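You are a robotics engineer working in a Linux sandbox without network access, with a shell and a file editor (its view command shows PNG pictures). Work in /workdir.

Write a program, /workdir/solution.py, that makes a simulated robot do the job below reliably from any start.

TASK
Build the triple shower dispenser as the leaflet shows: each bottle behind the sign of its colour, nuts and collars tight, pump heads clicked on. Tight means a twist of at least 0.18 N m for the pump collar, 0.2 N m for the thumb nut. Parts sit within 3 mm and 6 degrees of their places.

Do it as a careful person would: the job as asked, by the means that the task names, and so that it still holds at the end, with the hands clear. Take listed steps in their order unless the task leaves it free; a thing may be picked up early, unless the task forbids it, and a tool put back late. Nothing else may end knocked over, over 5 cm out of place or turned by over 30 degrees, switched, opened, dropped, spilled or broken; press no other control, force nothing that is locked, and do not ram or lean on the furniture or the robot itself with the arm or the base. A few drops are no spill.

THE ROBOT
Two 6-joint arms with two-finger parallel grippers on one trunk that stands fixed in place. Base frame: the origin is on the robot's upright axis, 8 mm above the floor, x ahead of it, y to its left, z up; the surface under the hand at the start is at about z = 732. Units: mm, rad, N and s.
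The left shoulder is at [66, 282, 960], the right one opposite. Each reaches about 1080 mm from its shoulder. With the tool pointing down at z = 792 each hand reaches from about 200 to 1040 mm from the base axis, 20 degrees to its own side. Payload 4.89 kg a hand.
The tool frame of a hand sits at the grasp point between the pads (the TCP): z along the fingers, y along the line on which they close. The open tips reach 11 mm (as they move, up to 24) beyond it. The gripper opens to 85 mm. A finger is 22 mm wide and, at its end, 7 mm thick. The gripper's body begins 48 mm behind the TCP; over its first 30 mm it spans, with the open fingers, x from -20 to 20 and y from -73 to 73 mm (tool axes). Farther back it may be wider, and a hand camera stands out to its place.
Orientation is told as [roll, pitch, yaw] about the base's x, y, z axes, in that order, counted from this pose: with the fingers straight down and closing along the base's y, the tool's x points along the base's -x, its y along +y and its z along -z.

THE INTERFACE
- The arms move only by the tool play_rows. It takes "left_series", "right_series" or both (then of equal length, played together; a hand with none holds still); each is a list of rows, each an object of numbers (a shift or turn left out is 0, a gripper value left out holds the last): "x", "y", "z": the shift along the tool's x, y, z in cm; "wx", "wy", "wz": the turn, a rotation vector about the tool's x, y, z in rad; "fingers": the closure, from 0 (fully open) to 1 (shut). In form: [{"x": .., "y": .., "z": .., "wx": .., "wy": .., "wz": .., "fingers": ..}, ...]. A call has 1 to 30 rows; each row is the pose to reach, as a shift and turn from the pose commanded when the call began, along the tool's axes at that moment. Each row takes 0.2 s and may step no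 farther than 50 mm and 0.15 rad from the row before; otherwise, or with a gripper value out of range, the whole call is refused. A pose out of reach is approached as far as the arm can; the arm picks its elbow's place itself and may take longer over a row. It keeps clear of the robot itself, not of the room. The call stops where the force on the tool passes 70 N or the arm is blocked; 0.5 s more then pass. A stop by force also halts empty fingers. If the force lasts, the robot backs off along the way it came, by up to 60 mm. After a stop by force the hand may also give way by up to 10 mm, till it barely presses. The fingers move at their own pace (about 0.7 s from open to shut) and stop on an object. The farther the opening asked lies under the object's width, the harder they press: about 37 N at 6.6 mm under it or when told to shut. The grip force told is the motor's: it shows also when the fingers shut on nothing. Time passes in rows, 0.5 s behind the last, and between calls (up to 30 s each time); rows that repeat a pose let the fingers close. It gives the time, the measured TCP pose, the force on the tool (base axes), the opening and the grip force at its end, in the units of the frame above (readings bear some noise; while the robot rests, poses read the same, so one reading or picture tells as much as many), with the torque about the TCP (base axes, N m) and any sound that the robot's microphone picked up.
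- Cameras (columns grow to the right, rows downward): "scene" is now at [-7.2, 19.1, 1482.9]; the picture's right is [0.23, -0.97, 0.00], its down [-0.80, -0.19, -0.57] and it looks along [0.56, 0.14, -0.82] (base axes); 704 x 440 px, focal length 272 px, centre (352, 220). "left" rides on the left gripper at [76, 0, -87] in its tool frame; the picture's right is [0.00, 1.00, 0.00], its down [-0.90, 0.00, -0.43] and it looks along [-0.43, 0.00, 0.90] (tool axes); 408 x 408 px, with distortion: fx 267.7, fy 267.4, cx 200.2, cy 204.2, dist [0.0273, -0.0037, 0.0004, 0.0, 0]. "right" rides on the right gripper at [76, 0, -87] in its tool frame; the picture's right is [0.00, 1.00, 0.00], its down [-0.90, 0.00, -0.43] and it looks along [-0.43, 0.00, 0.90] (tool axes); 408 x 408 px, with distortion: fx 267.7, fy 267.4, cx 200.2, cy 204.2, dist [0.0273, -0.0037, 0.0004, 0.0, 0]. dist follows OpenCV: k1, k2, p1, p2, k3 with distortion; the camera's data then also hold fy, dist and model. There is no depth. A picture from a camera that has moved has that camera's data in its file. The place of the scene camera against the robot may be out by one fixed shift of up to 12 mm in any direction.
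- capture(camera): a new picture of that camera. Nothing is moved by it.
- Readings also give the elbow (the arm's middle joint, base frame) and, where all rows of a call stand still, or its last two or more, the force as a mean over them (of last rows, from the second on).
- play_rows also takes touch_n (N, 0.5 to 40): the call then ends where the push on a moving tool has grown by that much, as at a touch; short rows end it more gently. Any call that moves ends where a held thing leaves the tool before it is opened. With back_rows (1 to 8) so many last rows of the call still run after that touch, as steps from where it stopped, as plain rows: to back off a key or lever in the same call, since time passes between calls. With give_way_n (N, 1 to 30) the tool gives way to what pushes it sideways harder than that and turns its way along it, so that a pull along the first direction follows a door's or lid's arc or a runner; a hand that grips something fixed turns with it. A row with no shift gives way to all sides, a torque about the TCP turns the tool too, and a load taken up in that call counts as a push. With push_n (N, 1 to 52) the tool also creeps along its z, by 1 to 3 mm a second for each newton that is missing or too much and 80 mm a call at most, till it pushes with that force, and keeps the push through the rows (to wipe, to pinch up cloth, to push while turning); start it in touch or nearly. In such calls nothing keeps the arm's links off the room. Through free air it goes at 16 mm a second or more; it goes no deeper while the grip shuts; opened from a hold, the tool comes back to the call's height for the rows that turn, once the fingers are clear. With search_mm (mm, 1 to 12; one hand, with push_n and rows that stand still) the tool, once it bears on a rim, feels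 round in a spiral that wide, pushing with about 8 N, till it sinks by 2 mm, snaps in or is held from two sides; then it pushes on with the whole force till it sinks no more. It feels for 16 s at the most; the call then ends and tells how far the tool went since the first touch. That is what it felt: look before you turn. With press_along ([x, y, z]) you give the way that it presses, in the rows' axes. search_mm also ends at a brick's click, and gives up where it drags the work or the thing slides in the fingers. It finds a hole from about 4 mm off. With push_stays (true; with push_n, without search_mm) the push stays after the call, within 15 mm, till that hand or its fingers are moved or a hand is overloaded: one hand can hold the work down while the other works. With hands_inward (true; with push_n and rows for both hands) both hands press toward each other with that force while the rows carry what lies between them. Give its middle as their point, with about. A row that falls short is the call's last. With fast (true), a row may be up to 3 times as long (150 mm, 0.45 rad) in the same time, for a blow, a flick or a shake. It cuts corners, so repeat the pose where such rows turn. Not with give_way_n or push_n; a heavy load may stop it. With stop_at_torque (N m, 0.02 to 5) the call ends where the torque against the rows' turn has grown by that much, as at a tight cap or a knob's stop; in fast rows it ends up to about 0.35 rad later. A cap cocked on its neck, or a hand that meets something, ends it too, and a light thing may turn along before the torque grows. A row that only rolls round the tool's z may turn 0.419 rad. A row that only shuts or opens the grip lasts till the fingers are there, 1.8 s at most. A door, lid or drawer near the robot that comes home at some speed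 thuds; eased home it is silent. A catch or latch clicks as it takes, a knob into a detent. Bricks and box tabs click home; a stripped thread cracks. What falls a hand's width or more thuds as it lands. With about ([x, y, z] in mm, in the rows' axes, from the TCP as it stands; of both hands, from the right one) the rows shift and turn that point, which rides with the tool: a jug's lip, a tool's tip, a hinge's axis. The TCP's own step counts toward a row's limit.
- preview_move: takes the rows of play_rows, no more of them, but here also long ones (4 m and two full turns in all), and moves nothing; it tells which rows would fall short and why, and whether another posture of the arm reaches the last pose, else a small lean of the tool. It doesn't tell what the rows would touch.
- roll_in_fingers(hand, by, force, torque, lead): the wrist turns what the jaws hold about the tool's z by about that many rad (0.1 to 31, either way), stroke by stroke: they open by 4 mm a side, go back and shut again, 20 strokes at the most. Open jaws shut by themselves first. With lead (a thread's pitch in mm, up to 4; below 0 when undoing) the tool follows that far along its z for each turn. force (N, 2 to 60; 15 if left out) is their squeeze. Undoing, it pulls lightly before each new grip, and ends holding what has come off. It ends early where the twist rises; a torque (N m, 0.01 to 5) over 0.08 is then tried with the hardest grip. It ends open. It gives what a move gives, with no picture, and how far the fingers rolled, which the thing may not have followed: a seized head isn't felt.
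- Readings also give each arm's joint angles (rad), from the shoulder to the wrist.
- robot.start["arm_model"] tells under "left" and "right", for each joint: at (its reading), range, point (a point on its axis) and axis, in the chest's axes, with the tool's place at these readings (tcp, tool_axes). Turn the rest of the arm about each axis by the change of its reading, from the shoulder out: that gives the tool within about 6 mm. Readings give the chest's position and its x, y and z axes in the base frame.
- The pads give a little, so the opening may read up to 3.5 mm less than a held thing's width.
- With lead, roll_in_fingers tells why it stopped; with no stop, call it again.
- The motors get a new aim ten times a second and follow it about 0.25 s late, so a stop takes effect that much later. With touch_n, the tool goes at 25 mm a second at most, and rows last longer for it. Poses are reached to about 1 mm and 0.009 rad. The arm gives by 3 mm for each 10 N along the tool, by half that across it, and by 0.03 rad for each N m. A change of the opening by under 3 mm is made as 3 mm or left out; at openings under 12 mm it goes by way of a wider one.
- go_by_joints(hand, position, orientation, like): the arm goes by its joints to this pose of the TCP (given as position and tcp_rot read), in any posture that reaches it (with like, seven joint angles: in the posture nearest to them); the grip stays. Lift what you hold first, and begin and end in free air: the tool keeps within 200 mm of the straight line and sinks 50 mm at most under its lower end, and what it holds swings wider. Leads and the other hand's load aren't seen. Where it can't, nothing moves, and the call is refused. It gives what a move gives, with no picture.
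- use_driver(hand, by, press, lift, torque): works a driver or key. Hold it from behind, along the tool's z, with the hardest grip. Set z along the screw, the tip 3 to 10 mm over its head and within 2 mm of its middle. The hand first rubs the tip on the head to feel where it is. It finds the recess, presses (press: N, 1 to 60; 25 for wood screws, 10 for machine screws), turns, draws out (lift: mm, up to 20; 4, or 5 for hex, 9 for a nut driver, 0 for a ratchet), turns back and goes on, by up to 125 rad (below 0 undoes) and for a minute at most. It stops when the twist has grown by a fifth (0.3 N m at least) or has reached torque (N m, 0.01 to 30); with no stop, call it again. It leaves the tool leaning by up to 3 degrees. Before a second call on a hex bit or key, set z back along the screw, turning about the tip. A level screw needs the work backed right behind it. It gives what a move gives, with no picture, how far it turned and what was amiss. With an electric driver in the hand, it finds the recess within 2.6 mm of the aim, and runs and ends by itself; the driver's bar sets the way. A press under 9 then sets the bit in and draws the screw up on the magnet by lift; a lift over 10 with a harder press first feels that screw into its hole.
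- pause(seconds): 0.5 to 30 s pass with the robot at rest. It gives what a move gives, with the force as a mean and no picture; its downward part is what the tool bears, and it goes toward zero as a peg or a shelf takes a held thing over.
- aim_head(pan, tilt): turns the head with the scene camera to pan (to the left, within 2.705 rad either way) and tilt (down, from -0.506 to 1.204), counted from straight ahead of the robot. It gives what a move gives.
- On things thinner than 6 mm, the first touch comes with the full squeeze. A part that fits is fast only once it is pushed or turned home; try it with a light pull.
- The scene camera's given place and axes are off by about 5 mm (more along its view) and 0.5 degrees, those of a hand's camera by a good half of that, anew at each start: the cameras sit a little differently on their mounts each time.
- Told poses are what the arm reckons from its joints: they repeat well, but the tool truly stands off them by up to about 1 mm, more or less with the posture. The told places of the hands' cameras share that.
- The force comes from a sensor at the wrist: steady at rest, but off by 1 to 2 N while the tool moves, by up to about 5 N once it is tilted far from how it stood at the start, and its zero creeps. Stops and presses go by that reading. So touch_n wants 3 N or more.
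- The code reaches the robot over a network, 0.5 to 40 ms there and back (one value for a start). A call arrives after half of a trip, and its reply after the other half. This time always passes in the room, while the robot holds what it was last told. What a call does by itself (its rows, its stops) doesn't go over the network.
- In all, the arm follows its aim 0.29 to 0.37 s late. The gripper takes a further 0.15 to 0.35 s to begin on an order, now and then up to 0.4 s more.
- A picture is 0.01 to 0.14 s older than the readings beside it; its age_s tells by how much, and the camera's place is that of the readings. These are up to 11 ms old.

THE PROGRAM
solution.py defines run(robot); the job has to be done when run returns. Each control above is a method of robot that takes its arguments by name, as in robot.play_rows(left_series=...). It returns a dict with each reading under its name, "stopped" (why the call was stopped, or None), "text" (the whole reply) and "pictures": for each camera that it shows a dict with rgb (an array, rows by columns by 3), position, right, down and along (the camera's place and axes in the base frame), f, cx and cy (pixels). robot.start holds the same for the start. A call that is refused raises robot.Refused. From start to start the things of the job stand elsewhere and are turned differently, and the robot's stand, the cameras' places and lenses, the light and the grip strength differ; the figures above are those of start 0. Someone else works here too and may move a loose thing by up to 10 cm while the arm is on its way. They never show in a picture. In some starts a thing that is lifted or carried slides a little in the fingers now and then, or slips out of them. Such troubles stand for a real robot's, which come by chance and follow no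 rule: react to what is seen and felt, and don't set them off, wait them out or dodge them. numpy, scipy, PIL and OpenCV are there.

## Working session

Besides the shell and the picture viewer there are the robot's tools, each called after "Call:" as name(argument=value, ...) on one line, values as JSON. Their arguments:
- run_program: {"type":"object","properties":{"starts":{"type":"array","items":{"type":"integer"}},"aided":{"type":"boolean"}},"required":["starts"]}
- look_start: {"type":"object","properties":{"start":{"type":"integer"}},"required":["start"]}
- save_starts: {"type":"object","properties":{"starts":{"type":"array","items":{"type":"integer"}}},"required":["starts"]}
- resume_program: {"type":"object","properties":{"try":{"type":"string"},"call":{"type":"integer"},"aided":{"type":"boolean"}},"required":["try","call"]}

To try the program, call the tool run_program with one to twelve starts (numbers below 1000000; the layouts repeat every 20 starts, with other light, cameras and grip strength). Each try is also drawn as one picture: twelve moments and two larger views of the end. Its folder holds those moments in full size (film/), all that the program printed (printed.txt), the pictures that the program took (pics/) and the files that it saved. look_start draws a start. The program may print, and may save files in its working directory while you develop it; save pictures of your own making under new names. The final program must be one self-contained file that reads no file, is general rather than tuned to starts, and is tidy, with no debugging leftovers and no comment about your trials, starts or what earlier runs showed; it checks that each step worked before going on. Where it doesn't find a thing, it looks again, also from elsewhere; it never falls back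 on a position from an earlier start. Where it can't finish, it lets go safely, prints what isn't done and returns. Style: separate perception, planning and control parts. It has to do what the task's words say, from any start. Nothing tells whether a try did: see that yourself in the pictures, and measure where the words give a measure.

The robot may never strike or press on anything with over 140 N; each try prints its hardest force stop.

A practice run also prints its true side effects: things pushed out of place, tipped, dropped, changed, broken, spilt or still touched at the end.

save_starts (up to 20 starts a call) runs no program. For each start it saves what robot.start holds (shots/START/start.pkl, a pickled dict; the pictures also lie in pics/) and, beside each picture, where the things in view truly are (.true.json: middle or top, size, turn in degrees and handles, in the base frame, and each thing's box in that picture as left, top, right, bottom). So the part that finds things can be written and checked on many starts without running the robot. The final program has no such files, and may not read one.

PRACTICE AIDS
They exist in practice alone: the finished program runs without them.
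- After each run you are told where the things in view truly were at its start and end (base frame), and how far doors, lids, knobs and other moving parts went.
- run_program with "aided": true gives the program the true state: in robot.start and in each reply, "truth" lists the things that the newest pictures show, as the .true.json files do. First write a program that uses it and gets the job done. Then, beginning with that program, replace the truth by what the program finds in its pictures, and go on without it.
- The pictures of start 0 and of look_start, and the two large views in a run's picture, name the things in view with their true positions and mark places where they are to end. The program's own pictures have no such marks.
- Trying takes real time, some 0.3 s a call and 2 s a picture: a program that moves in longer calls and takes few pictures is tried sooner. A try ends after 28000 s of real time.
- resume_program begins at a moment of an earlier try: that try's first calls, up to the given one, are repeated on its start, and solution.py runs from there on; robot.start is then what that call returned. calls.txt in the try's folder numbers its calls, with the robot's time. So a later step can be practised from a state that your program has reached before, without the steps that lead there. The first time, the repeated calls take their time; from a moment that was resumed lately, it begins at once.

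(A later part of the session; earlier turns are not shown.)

View /workdir/tmp/m0.png

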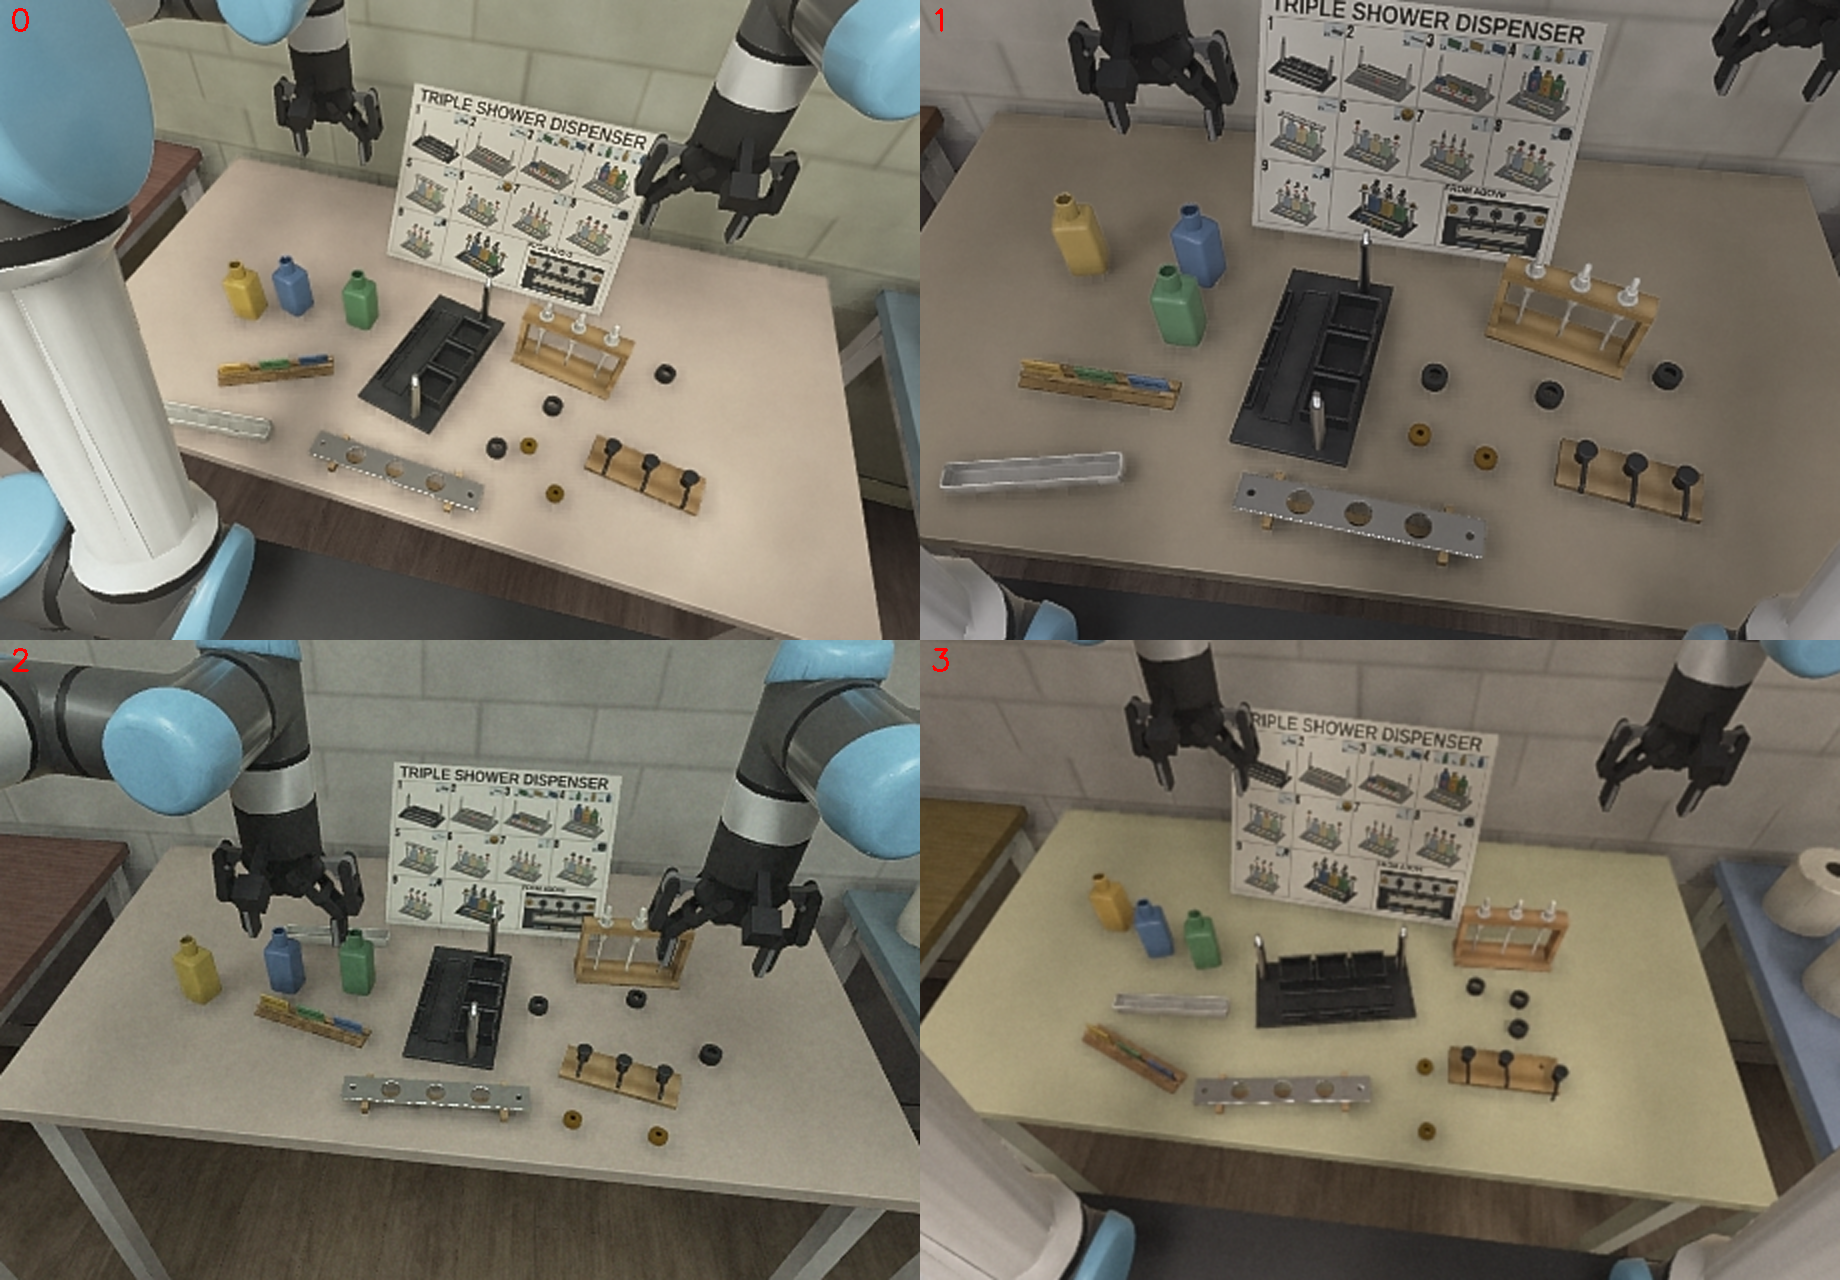

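View /workdir/tmp/m1.png

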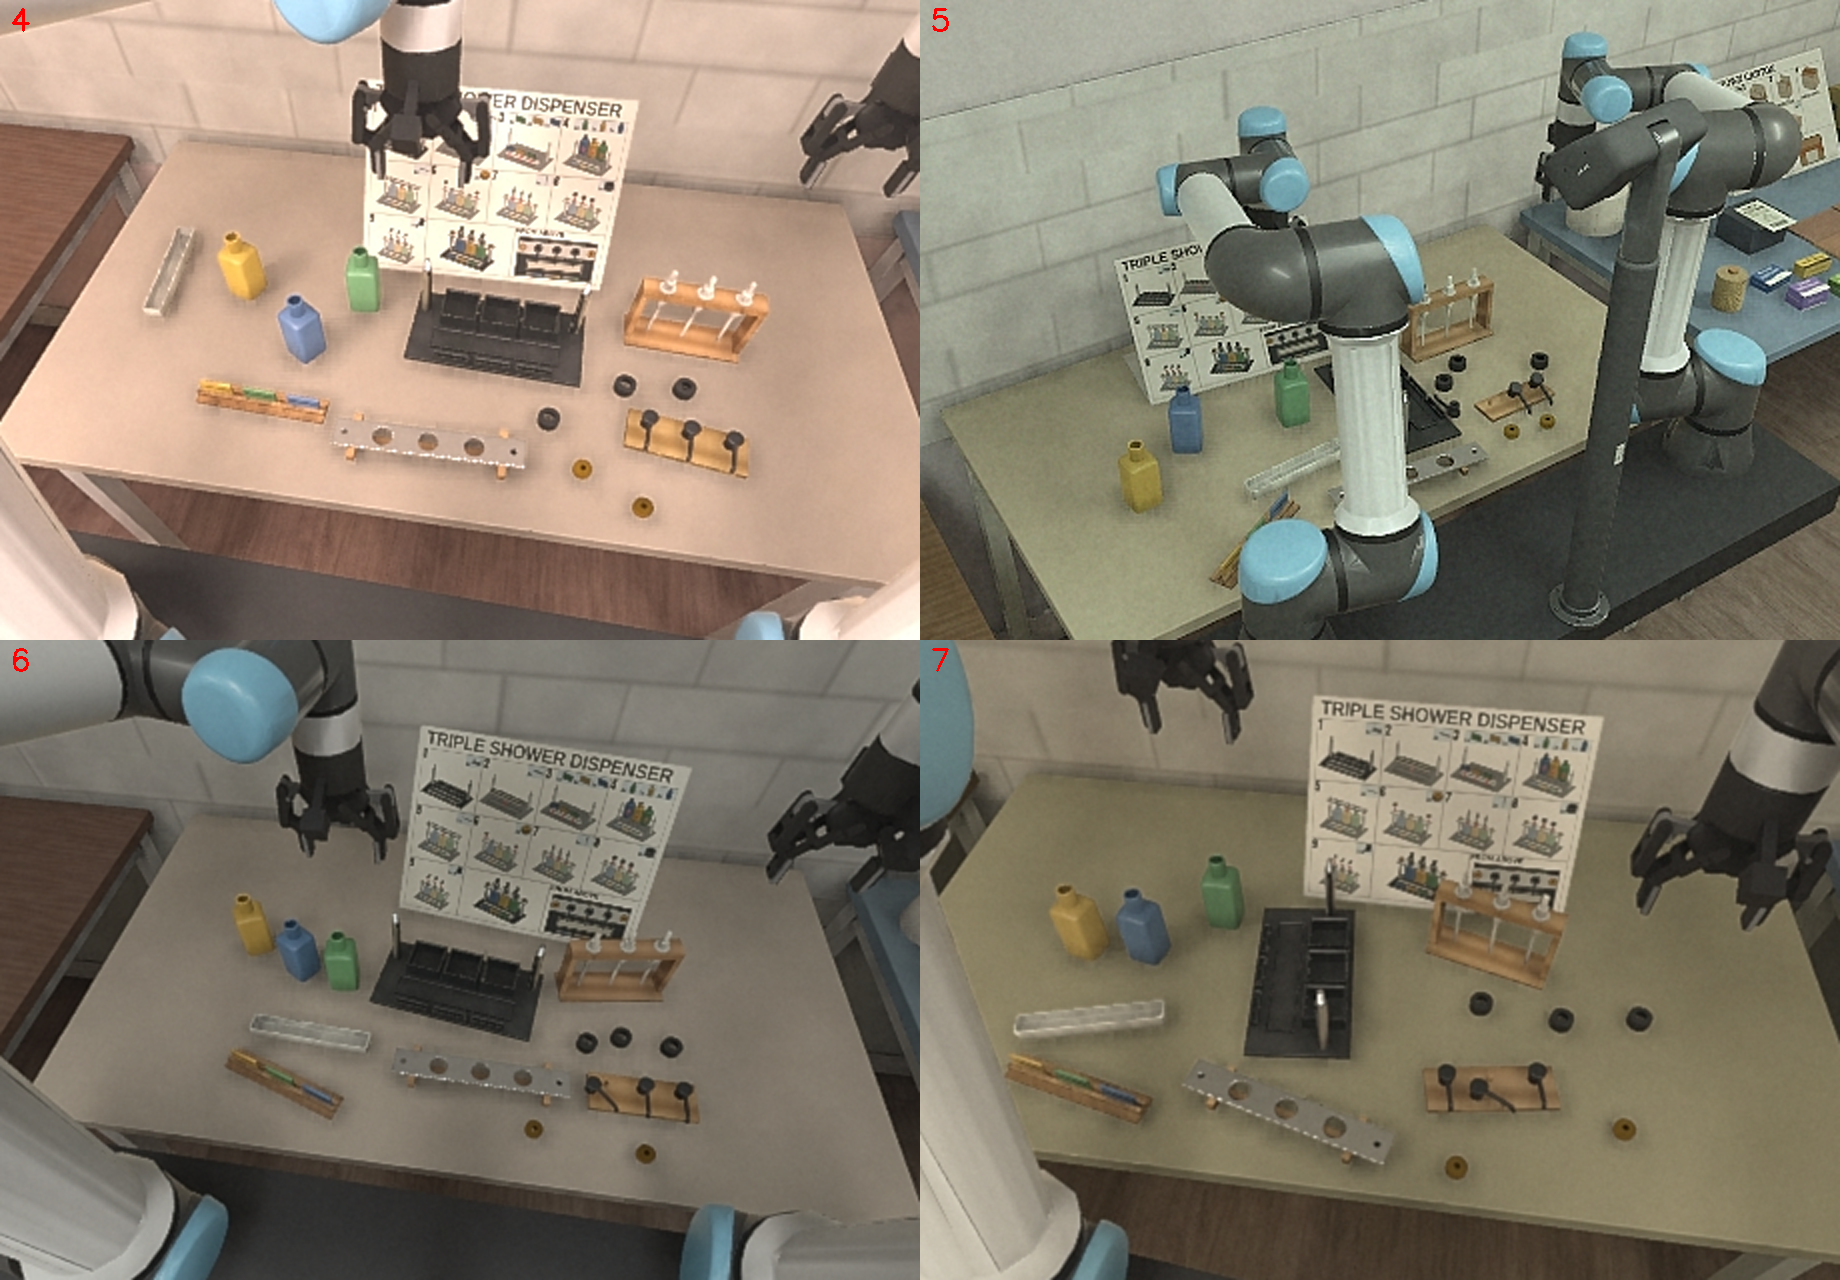

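View /workdir/tmp/m2.png

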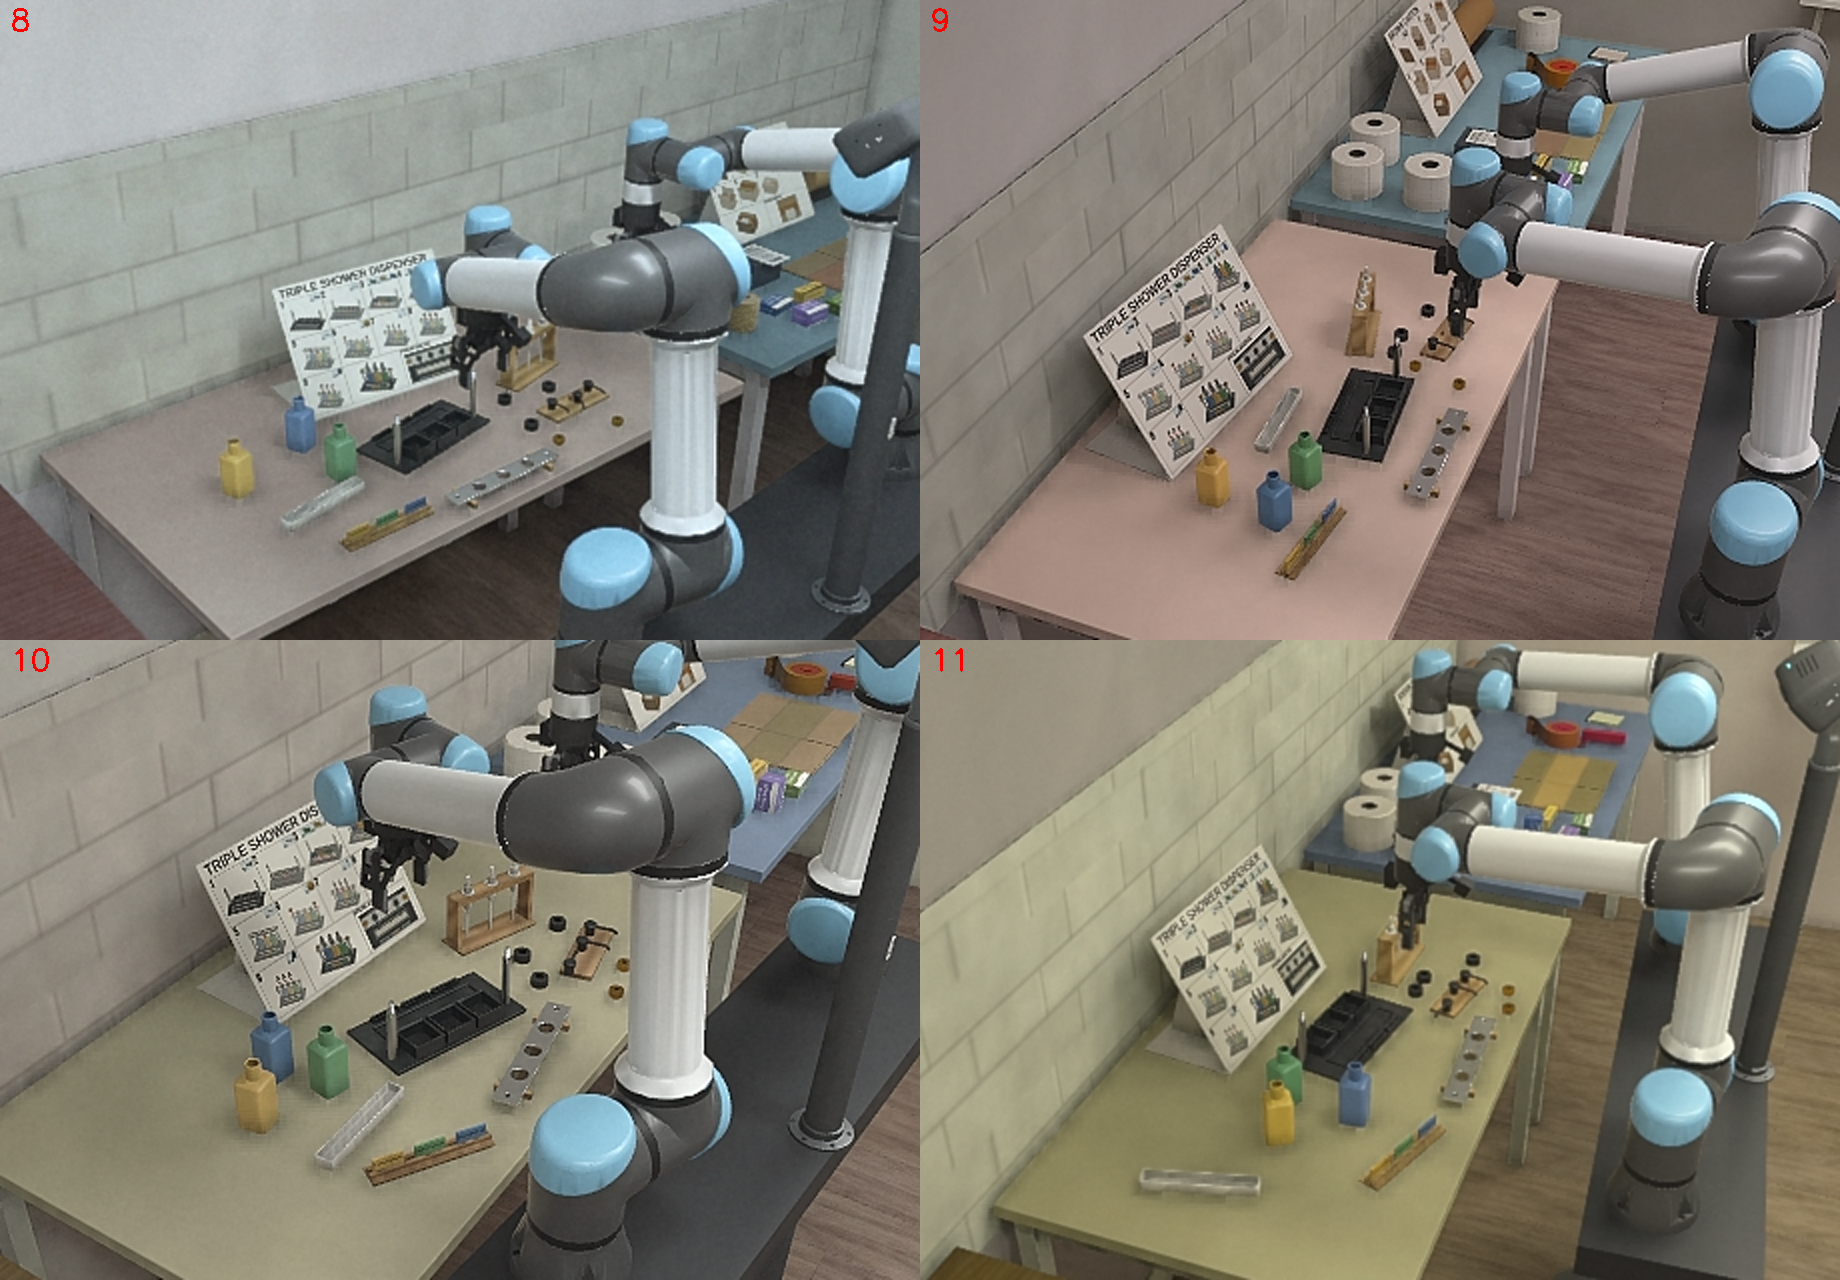

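View /workdir/tmp/m3.png

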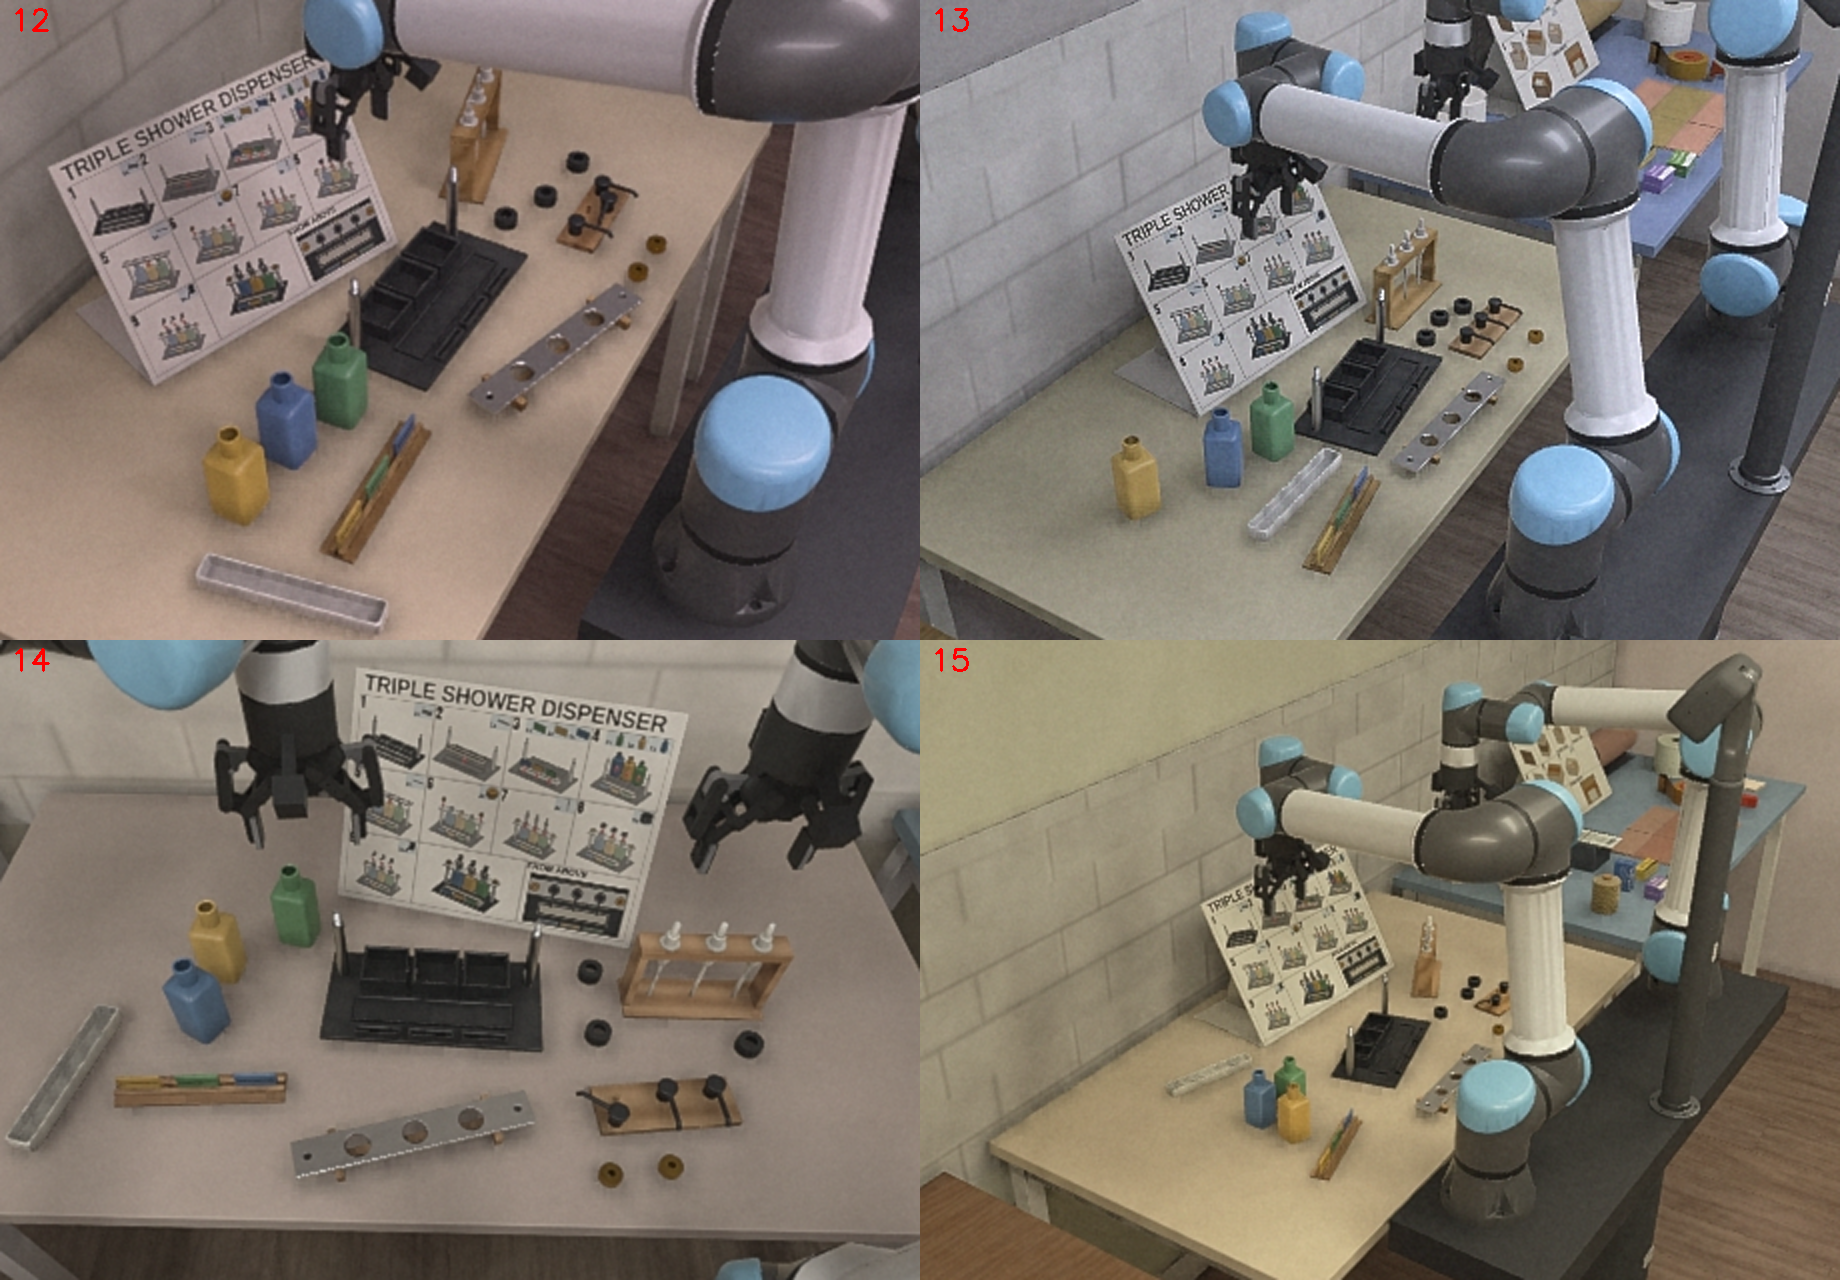

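View /workdir/tmp/m4.png

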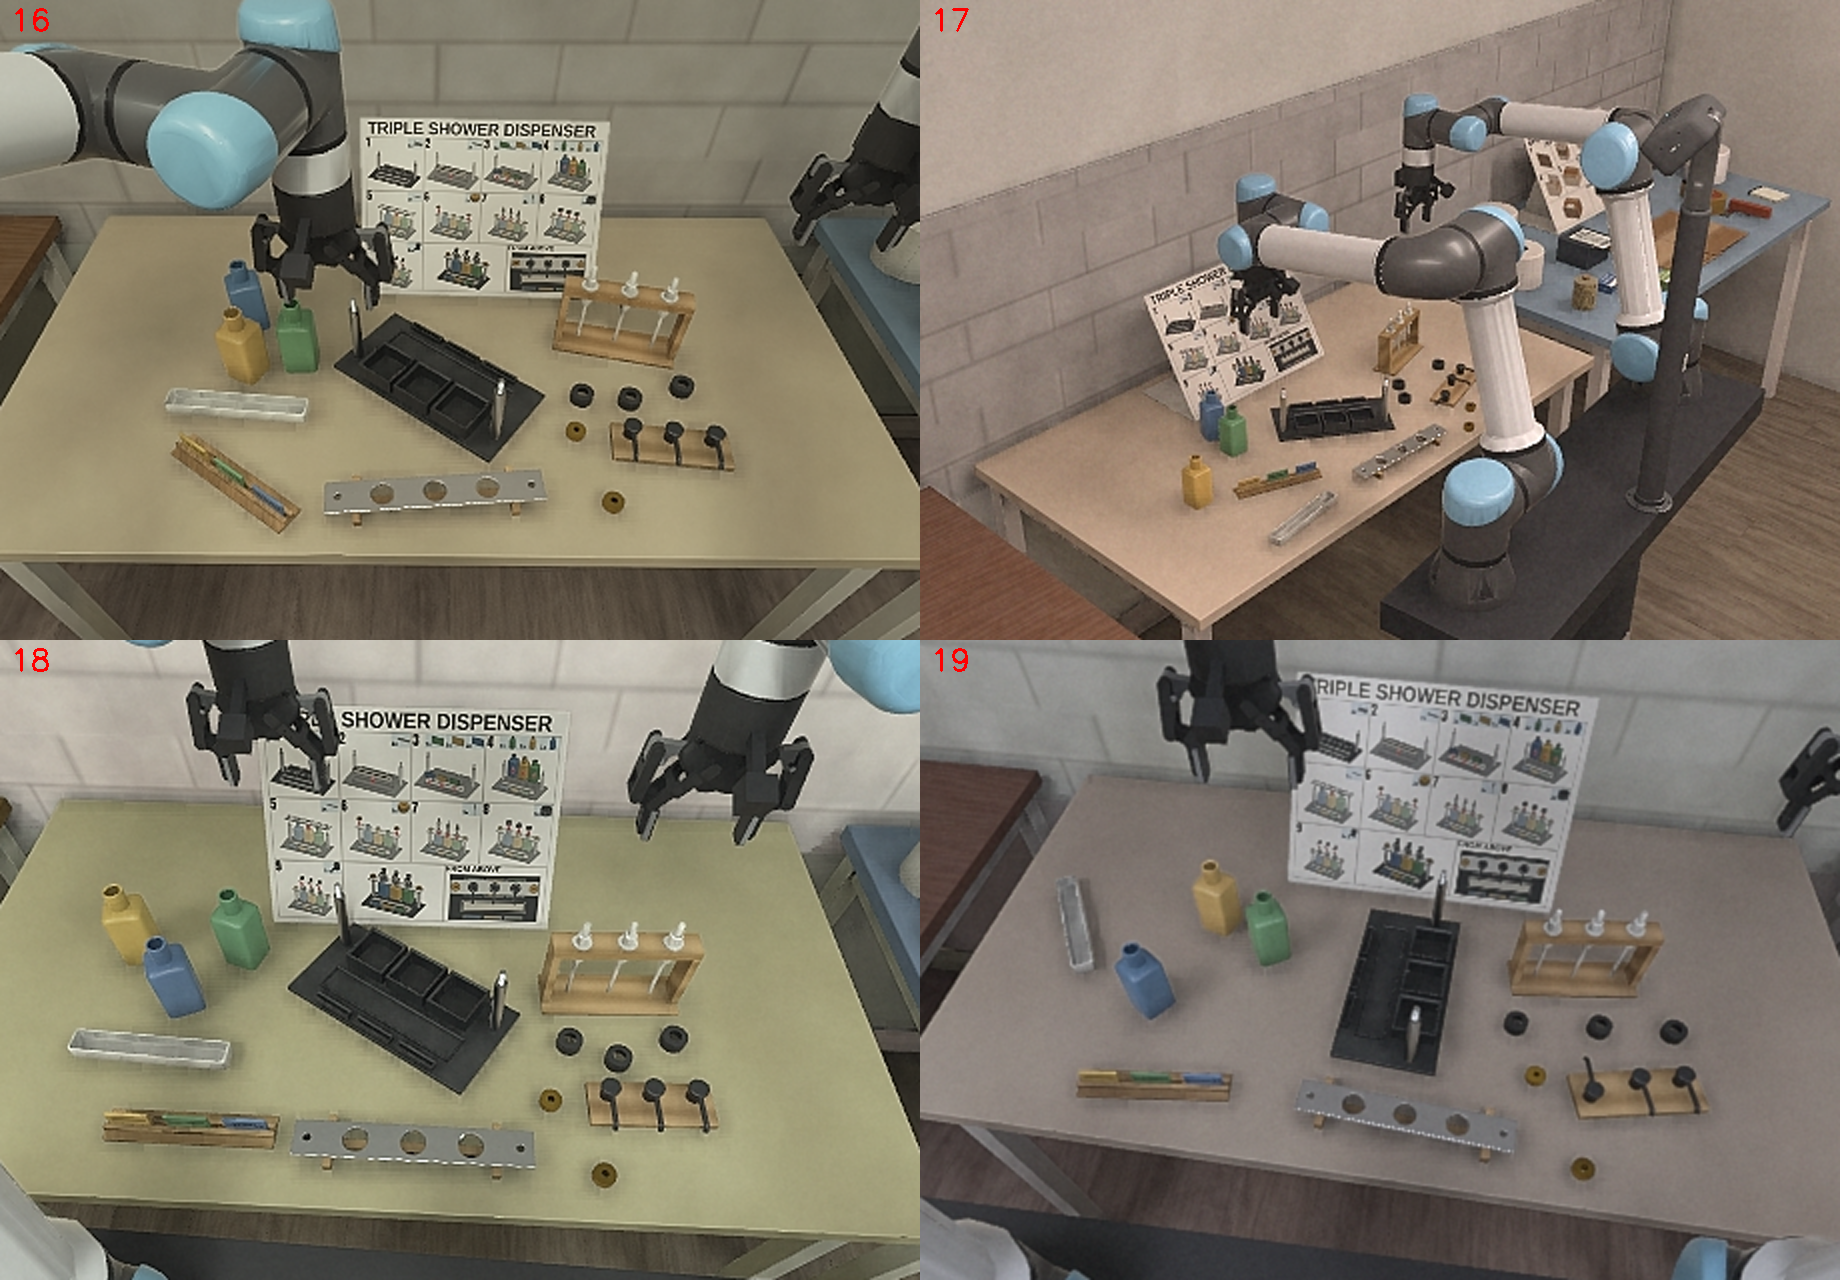

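```bash
cd /workdir && cat > tmp/tab.py <<'E'
import pickle,numpy as np,cv2,json,collections
T=collections.defaultdict(list)
for s in range(20):
    d=pickle.load(open(f'shots/{s}/start.pkl','rb'))
    print(s,d['left_position'],d['right_position'],d.get('head pan, tilt'),d['pictures']['scene']['position'],d['pictures']['scene']['f'],d['pictures']['left']['f'],d['pictures']['left']['cx'],d['pictures']['left']['dist'])
    t=json.load(open(f'shots/{s}/pics/000_scene.true.json'))
    for th in t['things']:
        T[th['name']].append((s,th))
for k,v in T.items():
    print(k)
    for s,th in v: 
        if k in('dispenser stand','pump head','drip tray','locking bar','thumb nut','shampoo sign') or s<3: print('  ',s,[int(a) for a in th['centre']],[int(a) for a in th['size']],th['yaw'],th['tilt'],th['foot_top_z'],{a:b for a,b in th.items() if a not in('name','centre','size','yaw','tilt','foot_top_z','box')} or '')
    c=np.array([th['centre'] for s,th in v]); z=np.array([th['size'] for s,th in v]); print('  range',c.min(0),c.max(0),z.min(0),z.max(0))
E
python3 tmp/tab.py
```

```text
0 [661.3, 310.5, 1028.9] [536.1, -162.8, 1086.7] [0.237, 0.96] [  -7.2   19.1 1482.9] 272.3 267.7 200.2 [ 0.0273 -0.0037  0.0004  0.      0.    ]
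1 [554.2, 246.7, 1039.6] [705.6, -367.7, 1029.8] [0.117, 0.99] [  -7.7    9.3 1480.5] 351.9 267.7 200.2 [ 0.0273 -0.0037  0.0004  0.      0.    ]
2 [545.5, 248.6, 1062.4] [580.9, -181.0, 1056.0] [0.171, 0.782] [   5.2   15.8 1498.4] 337.7 267.7 200.2 [ 0.0273 -0.0037  0.0004  0.      0.    ]
3 [597.0, 251.6, 1087.9] [633.3, -293.6, 1076.1] [0.113, 0.967] [  -6.     9.1 1482.3] 272.0 267.7 200.2 [ 0.0273 -0.0037  0.0004  0.      0.    ]
4 [549.8, 110.0, 1050.8] [638.9, -377.0, 1033.1] [0.166, 0.983] [  -7.8   13.1 1481. ] 300.4 267.7 200.2 [ 0.0273 -0.0037  0.0004  0.      0.    ]
5 [594.9, 133.1, 1060.1] [545.8, -485.8, 1065.0] None [-937.6  961.5 2172.4] 604.4 267.7 200.2 [ 0.0273 -0.0037  0.0004  0.      0.    ]
6 [525.4, 197.1, 1020.3] [506.3, -361.2, 1069.0] [0.145, 1.0] [  -8.7   11.2 1479.8] 266.5 267.7 200.2 [ 0.0273 -0.0037  0.0004  0.      0.    ]
7 [667.4, 353.5, 1060.0] [525.3, -195.7, 1031.8] [0.232, 0.922] [  -4.5   19.3 1486.1] 341.8 267.7 200.2 [ 0.0273 -0.0037  0.0004  0.      0.    ]
8 [538.5, 155.5, 1012.2] [581.8, -320.7, 1047.4] None [-725.7 1502.  2021.1] 604.4 267.7 200.2 [ 0.0273 -0.0037  0.0004  0.      0.    ]
9 [568.3, 171.0, 1086.2] [606.1, -312.2, 1009.4] None [ 183.9 1824.3 2246.7] 604.4 267.7 200.2 [ 0.0273 -0.0037  0.0004  0.      0.    ]
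10 [536.9, 160.7, 1035.7] [506.4, -240.4, 1034.5] None [-421.8 1326.8 1955.7] 604.4 267.7 200.2 [ 0.0273 -0.0037  0.0004  0.      0.    ]
11 [526.8, 192.1, 1101.3] [634.1, -335.4, 1109.8] None [ 133.9 1952.3 2174.4] 604.4 267.7 200.2 [ 0.0273 -0.0037  0.0004  0.      0.    ]
12 [584.9, 278.7, 1077.0] [544.4, -133.0, 1057.8] None [ -23.6 1214.4 1859.4] 604.4 267.7 200.2 [ 0.0273 -0.0037  0.0004  0.      0.    ]
13 [635.4, 204.6, 1102.9] [606.1, -265.7, 1086.4] None [-314.8 1473.  1944.7] 604.4 267.7 200.2 [ 0.0273 -0.0037  0.0004  0.      0.    ]
14 [557.7, 59.0, 1025.5] [501.7, -355.9, 1020.9] [-0.072, 0.939] [  -3.8   -5.9 1484.6] 363.3 267.7 200.2 [ 0.0273 -0.0037  0.0004  0.      0.    ]
15 [598.0, 239.3, 1109.9] [514.0, -222.6, 1108.8] None [-630.9 1794.8 2051. ] 604.4 267.7 200.2 [ 0.0273 -0.0037  0.0004  0.      0.    ]
16 [529.8, 182.8, 1009.3] [671.6, -394.0, 1035.2] [0.134, 0.859] [1.1000e+00 1.1900e+01 1.4915e+03] 321.4 267.7 200.2 [ 0.0273 -0.0037  0.0004  0.      0.    ]
17 [662.4, 268.9, 1070.7] [676.5, -313.0, 1080.4] None [-744. 1887. 2195.] 604.4 267.7 200.2 [ 0.0273 -0.0037  0.0004  0.      0.    ]
18 [593.4, 219.9, 1041.8] [518.6, -212.3, 1058.8] [0.075, 0.977] [  -6.4    6.  1481.5] 322.5 267.7 200.2 [ 0.0273 -0.0037  0.0004  0.      0.    ]
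19 [532.0, 176.6, 1097.0] [557.5, -407.3, 1064.1] [0.124, 0.97] [  -6.4   10.  1482. ] 317.7 267.7 200.2 [ 0.0273 -0.0037  0.0004  0.      0.    ]
dispenser stand
   0 [545, 126, 792] [269, 139, 119] 162.0 0 [732.0, 852.0] 
   1 [487, 96, 810] [276, 142, 122] 173.0 0 [749.0, 871.0] 
   2 [806, 96, 795] [268, 138, 119] 179.0 0 [735.0, 854.0] 
   3 [552, 89, 799] [263, 135, 116] -79.0 0 [741.0, 857.0] 
   4 [577, -3, 795] [267, 137, 118] -92.0 0 [736.0, 854.0] 
   5 [533, -72, 805] [301, 155, 133] -5.0 0 [738.0, 872.0] 
   6 [530, 32, 798] [275, 141, 122] -98.0 0 [737.0, 859.0] 
   7 [584, 215, 808] [267, 137, 118] -169.0 0 [749.0, 868.0] 
   8 [785, 66, 795] [263, 135, 116] 95.0 0 [736.0, 853.0] 
   9 [774, 84, 806] [263, 135, 116] 94.0 0 [748.0, 864.0] 
   10 [538, 69, 794] [272, 140, 120] 76.0 0 [734.0, 854.0] 
   11 [682, 50, 808] [287, 148, 127] -102.0 0 [745.0, 872.0] 
   12 [555, 169, 808] [296, 152, 131] -89.0 0 [742.0, 873.0] 
   13 [542, 67, 800] [298, 153, 132] -82.0 0 [734.0, 866.0] 
   14 [573, -68, 793] [277, 143, 123] -98.0 0 [731.0, 854.0] 
   15 [502, 57, 790] [259, 133, 115] -74.0 0 [733.0, 848.0] 
   16 [646, 71, 805] [292, 150, 129] 59.0 0 [740.0, 869.0] 
   17 [643, 57, 791] [261, 134, 115] 48.0 0 [733.0, 849.0] 
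   18 [519, 82, 796] [296, 152, 131] -121.0 0 [731.0, 862.0] 
   19 [559, 5, 799] [279, 143, 123] 174.0 0 [738.0, 861.0] 
  range [487. -72. 790.] [806. 215. 810.] [259. 133. 115.] [301. 155. 133.]
drip tray
   0 [338, 440, 742] [192, 31, 19] -88.0 0 [732.0, 752.0] 
   1 [292, 391, 759] [197, 32, 20] 101.0 0 [749.0, 769.0] 
   2 [936, 341, 745] [191, 31, 19] -84.0 0 [735.0, 754.0] 
   3 [487, 350, 750] [188, 30, 19] -86.0 0 [741.0, 760.0] 
   4 [624, 549, 745] [191, 31, 19] 6.0 0 [736.0, 755.0] 
   5 [455, 164, 749] [215, 34, 22] 93.0 0 [738.0, 760.0] 
   6 [400, 257, 747] [196, 31, 20] 88.0 0 [737.0, 757.0] 
   7 [445, 467, 759] [191, 30, 19] -69.0 0 [749.0, 768.0] 
   8 [736, 368, 746] [188, 30, 19] -86.0 0 [736.0, 755.0] 
   9 [925, 161, 757] [188, 30, 19] 91.0 0 [748.0, 766.0] 
   10 [471, 344, 743] [194, 31, 19] -84.0 0 [734.0, 753.0] 
   11 [802, 548, 755] [205, 33, 21] 12.0 0 [745.0, 765.0] 
   12 [454, 650, 752] [212, 34, 21] -167.0 0 [742.0, 763.0] 
   13 [497, 349, 745] [213, 34, 21] -89.0 0 [734.0, 755.0] 
   14 [487, 374, 741] [198, 32, 20] -20.0 0 [731.0, 751.0] 
   15 [725, 335, 742] [185, 30, 19] -107.0 0 [733.0, 751.0] 
   16 [559, 356, 751] [209, 33, 21] -88.0 0 [740.0, 761.0] 
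   17 [463, 387, 743] [186, 30, 19] 90.0 0 [733.0, 752.0] 
   18 [413, 407, 741] [212, 34, 21] -91.0 0 [731.0, 752.0] 
   19 [618, 517, 748] [199, 32, 20] 28.0 0 [738.0, 757.0] 
  range [292. 161. 741.] [936. 650. 759.] [185.  30.  19.] [215.  34.  22.]
square bottle
   0 [610, 404, 789] [48, 48, 114] -111.0 0 [732.0, 846.0] 
   0 [580, 483, 789] [48, 48, 114] -97.0 0 [732.0, 846.0] 
   0 [606, 275, 789] [48, 48, 114] -100.0 0 [732.0, 846.0] 
   1 [618, 271, 807] [49, 49, 116] -109.0 0 [749.0, 865.0] 
   1 [617, 432, 807] [49, 49, 116] -76.0 0 [749.0, 865.0] 
   1 [515, 273, 807] [49, 49, 116] -92.0 0 [749.0, 865.0] 
   2 [805, 389, 792] [48, 48, 113] -96.0 0 [735.0, 848.0] 
   2 [758, 521, 792] [48, 48, 113] -111.0 0 [735.0, 848.0] 
   2 [822, 271, 792] [48, 48, 113] -93.0 0 [735.0, 848.0] 
  range [474.  98. 787.] [954. 572. 807.] [ 46.  46. 109.] [ 54.  54. 127.]
shampoo sign
   0 [481, 322, 752] [48, 4, 27] -69.0 0 [738.0, 765.0] 
   1 [417, 290, 769] [49, 4, 28] -93.0 0 [755.0, 782.0] 
   2 [708, 259, 754] [48, 4, 27] -102.0 0 [741.0, 768.0] 
   3 [361, 325, 760] [47, 4, 26] -114.0 0 [746.0, 773.0] 
   4 [402, 255, 755] [48, 4, 27] -91.0 0 [741.0, 768.0] 
   5 [376, 251, 760] [54, 4, 30] -61.0 0 [745.0, 775.0] 
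   6 [292, 215, 757] [49, 4, 27] -108.0 0 [743.0, 770.0] 
   7 [342, 378, 768] [48, 4, 27] -97.0 0 [755.0, 782.0] 
   8 [601, 264, 755] [47, 4, 26] -95.0 0 [742.0, 768.0] 
   9 [740, 379, 766] [47, 4, 26] -98.0 0 [753.0, 780.0] 
   10 [323, 269, 753] [48, 4, 27] -116.0 0 [740.0, 767.0] 
   11 [461, 304, 765] [51, 4, 29] -112.0 0 [751.0, 780.0] 
   12 [457, 405, 763] [53, 4, 30] -85.0 0 [748.0, 778.0] 
   13 [421, 288, 755] [53, 4, 30] -78.0 0 [741.0, 770.0] 
   14 [456, 149, 751] [50, 4, 28] -92.0 0 [737.0, 765.0] 
   16 [403, 263, 761] [52, 4, 29] -119.0 0 [746.0, 776.0] 
   17 [556, 263, 752] [47, 4, 26] -118.0 0 [739.0, 765.0] 
   18 [310, 253, 752] [53, 4, 30] -89.0 0 [737.0, 767.0] 
   19 [363, 244, 757] [50, 4, 28] -85.0 0 [744.0, 771.0] 
  range [292. 149. 751.] [740. 405. 769.] [47.  4. 26.] [54.  4. 30.]
pump insert
   0 [594, -42, 805] [23, 23, 129] -105.0 0 [741.0, 870.0] 
   0 [581, -93, 805] [23, 23, 129] -105.0 0 [741.0, 870.0] 
   0 [567, -145, 805] [23, 23, 129] -105.0 0 [741.0, 870.0] 
   1 [572, -155, 824] [24, 24, 132] -106.0 0 [758.0, 890.0] 
   1 [557, -207, 824] [24, 24, 132] -106.0 0 [758.0, 890.0] 
   1 [541, -259, 824] [24, 24, 132] -106.0 0 [758.0, 890.0] 
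   2 [928, -119, 808] [23, 23, 128] -85.0 0 [744.0, 872.0] 
   2 [932, -171, 808] [23, 23, 128] -85.0 0 [744.0, 872.0] 
   2 [936, -224, 808] [23, 23, 128] -85.0 0 [744.0, 872.0] 
  range [ 541. -455.  803.] [936.  21. 824.] [ 22.  22. 124.] [ 26.  26. 144.]
conditioner sign
   0 [434, 444, 752] [48, 4, 27] -69.0 0 [738.0, 765.0] 
   1 [424, 424, 769] [49, 4, 28] -93.0 0 [755.0, 782.0] 
   2 [735, 386, 754] [48, 4, 27] -102.0 0 [741.0, 768.0] 
  range [306. 283. 751.] [758. 548. 769.] [46.  4. 26.] [54.  4. 30.]
body wash sign
   0 [458, 383, 752] [48, 4, 27] -69.0 0 [738.0, 765.0] 
   1 [420, 357, 769] [49, 4, 28] -93.0 0 [755.0, 782.0] 
   2 [722, 322, 754] [48, 4, 27] -102.0 0 [741.0, 768.0] 
  range [308. 216. 751.] [749. 477. 769.] [46.  4. 26.] [54.  4. 30.]
locking bar
   0 [320, 138, 750] [266, 42, 5] -97.0 0 [747.0, 752.0] 
   1 [281, 23, 766] [272, 43, 5] -96.0 0 [763.0, 768.0] 
   2 [604, 105, 752] [264, 42, 5] -84.0 0 [749.0, 754.0] 
   3 [351, 140, 757] [259, 41, 5] -82.0 0 [754.0, 759.0] 
   4 [371, 71, 753] [263, 42, 5] -88.0 0 [750.0, 755.0] 
   5 [330, 15, 754] [297, 47, 5] -97.0 0 [751.0, 757.0] 
   6 [368, -21, 754] [271, 43, 5] -90.0 0 [752.0, 757.0] 
   7 [372, 179, 766] [263, 42, 5] -100.0 0 [764.0, 769.0] 
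   8 [563, 71, 752] [259, 41, 5] -94.0 0 [750.0, 754.0] 
   9 [605, 159, 765] [259, 41, 5] -91.0 0 [763.0, 767.0] 
   10 [363, 49, 749] [268, 43, 5] -75.0 0 [747.0, 752.0] 
   11 [432, 67, 761] [283, 45, 5] -91.0 0 [759.0, 764.0] 
   12 [364, 172, 759] [292, 47, 5] -106.0 0 [757.0, 762.0] 
   13 [386, 66, 750] [293, 47, 5] -91.0 0 [747.0, 752.0] 
   14 [378, -31, 748] [273, 44, 5] -80.0 0 [746.0, 751.0] 
   15 [319, 79, 750] [255, 41, 5] -86.0 0 [747.0, 752.0] 
   16 [446, 52, 756] [288, 46, 5] -79.0 0 [754.0, 759.0] 
   17 [438, 83, 750] [257, 41, 5] -99.0 0 [748.0, 753.0] 
   18 [304, 48, 746] [292, 47, 5] -89.0 0 [744.0, 749.0] 
   19 [347, -16, 755] [275, 44, 5] -95.0 0 [752.0, 757.0] 
  range [281. -31. 746.] [605. 179. 766.] [255.  41.   5.] [297.  47.   5.]
pump collar
   0 [395, -4, 740] [30, 30, 16] 82.0 0 [732.0, 749.0] 
   0 [492, -81, 740] [30, 30, 16] 50.0 0 [732.0, 749.0] 
   1 [475, -52, 757] [30, 30, 17] -100.0 0 [749.0, 766.0] 
   1 [465, -192, 757] [30, 30, 17] 96.0 0 [749.0, 766.0] 
   2 [818, -28, 743] [30, 30, 16] 92.0 0 [735.0, 751.0] 
   2 [863, -185, 743] [30, 30, 16] 81.0 0 [735.0, 751.0] 
  range [ 395. -287.  740.] [863.  -4. 758.] [29. 29. 16.] [33. 33. 18.]
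pump head
   0 [410, -170, 754] [23, 63, 23] -104.0 0 [742.0, 765.0] 
   0 [397, -226, 754] [23, 63, 23] -104.0 0 [742.0, 765.0] 
   1 [362, -221, 771] [24, 65, 23] -100.0 0 [760.0, 783.0] 
   1 [352, -275, 771] [24, 65, 23] -100.0 0 [760.0, 783.0] 
   2 [694, -97, 756] [23, 63, 22] -101.0 0 [744.0, 767.0] 
   2 [684, -153, 756] [23, 63, 22] -101.0 0 [744.0, 767.0] 
   3 [420, -131, 762] [23, 62, 22] -91.0 0 [751.0, 773.0] 
   3 [419, -188, 762] [23, 62, 22] -91.0 0 [751.0, 773.0] 
   4 [435, -223, 756] [23, 63, 22] -98.0 0 [745.0, 767.0] 
   4 [427, -279, 756] [23, 63, 22] -98.0 0 [745.0, 767.0] 
   5 [459, -159, 751] [26, 71, 25] -85.0 180 [738.0, 764.0] 
   5 [390, -282, 754] [26, 71, 25] -90.0 25 [727.0, 780.0] 
   6 [354, -204, 758] [24, 64, 23] -46.0 0 [746.0, 769.0] 
   6 [359, -268, 758] [24, 64, 23] -89.0 0 [746.0, 769.0] 
   7 [440, -5, 770] [23, 63, 22] -76.0 0 [759.0, 781.0] 
   7 [440, -58, 770] [23, 63, 22] -23.0 0 [759.0, 781.0] 
   8 [652, -192, 757] [23, 62, 22] -92.0 0 [746.0, 768.0] 
   8 [637, -242, 757] [23, 62, 22] -124.0 0 [746.0, 768.0] 
   9 [692, -160, 769] [23, 62, 22] -97.0 0 [758.0, 780.0] 
   9 [674, -218, 769] [23, 62, 22] -142.0 0 [758.0, 780.0] 
   10 [446, -196, 756] [23, 64, 23] 17.0 0 [744.0, 767.0] 
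   10 [442, -257, 756] [23, 64, 23] -73.0 0 [744.0, 767.0] 
   11 [518, -67, 766] [25, 67, 24] 166.0 0 [754.0, 778.0] 
   11 [492, -150, 766] [25, 67, 24] -104.0 0 [754.0, 778.0] 
   12 [422, -55, 765] [25, 69, 25] -87.0 0 [752.0, 777.0] 
   12 [422, -103, 765] [25, 69, 25] -170.0 0 [752.0, 777.0] 
   13 [455, -155, 758] [26, 70, 25] -88.0 0 [745.0, 770.0] 
   13 [457, -214, 758] [26, 70, 25] -88.0 0 [745.0, 770.0] 
   14 [394, -245, 753] [24, 65, 23] 141.0 0 [741.0, 765.0] 
   14 [389, -325, 753] [24, 65, 23] -89.0 0 [741.0, 765.0] 
   15 [406, -204, 753] [22, 61, 22] 151.0 0 [742.0, 764.0] 
   15 [390, -280, 754] [22, 61, 22] -93.0 0 [743.0, 764.0] 
   16 [554, -210, 763] [25, 68, 25] -90.0 0 [750.0, 775.0] 
   16 [554, -266, 763] [25, 68, 25] -90.0 0 [750.0, 775.0] 
   17 [478, -138, 755] [22, 61, 22] -175.0 0 [744.0, 766.0] 
   17 [488, -230, 755] [22, 61, 22] -81.0 0 [744.0, 766.0] 
   18 [369, -194, 753] [25, 69, 25] -87.0 0 [740.0, 765.0] 
   18 [372, -248, 753] [25, 69, 25] -87.0 0 [740.0, 765.0] 
   19 [425, -248, 760] [24, 65, 23] 95.0 0 [748.0, 771.0] 
   19 [410, -314, 760] [24, 65, 23] -80.0 0 [748.0, 771.0] 
  range [ 352. -325.  751.] [694.  -5. 771.] [22. 61. 22.] [26. 71. 25.]
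```

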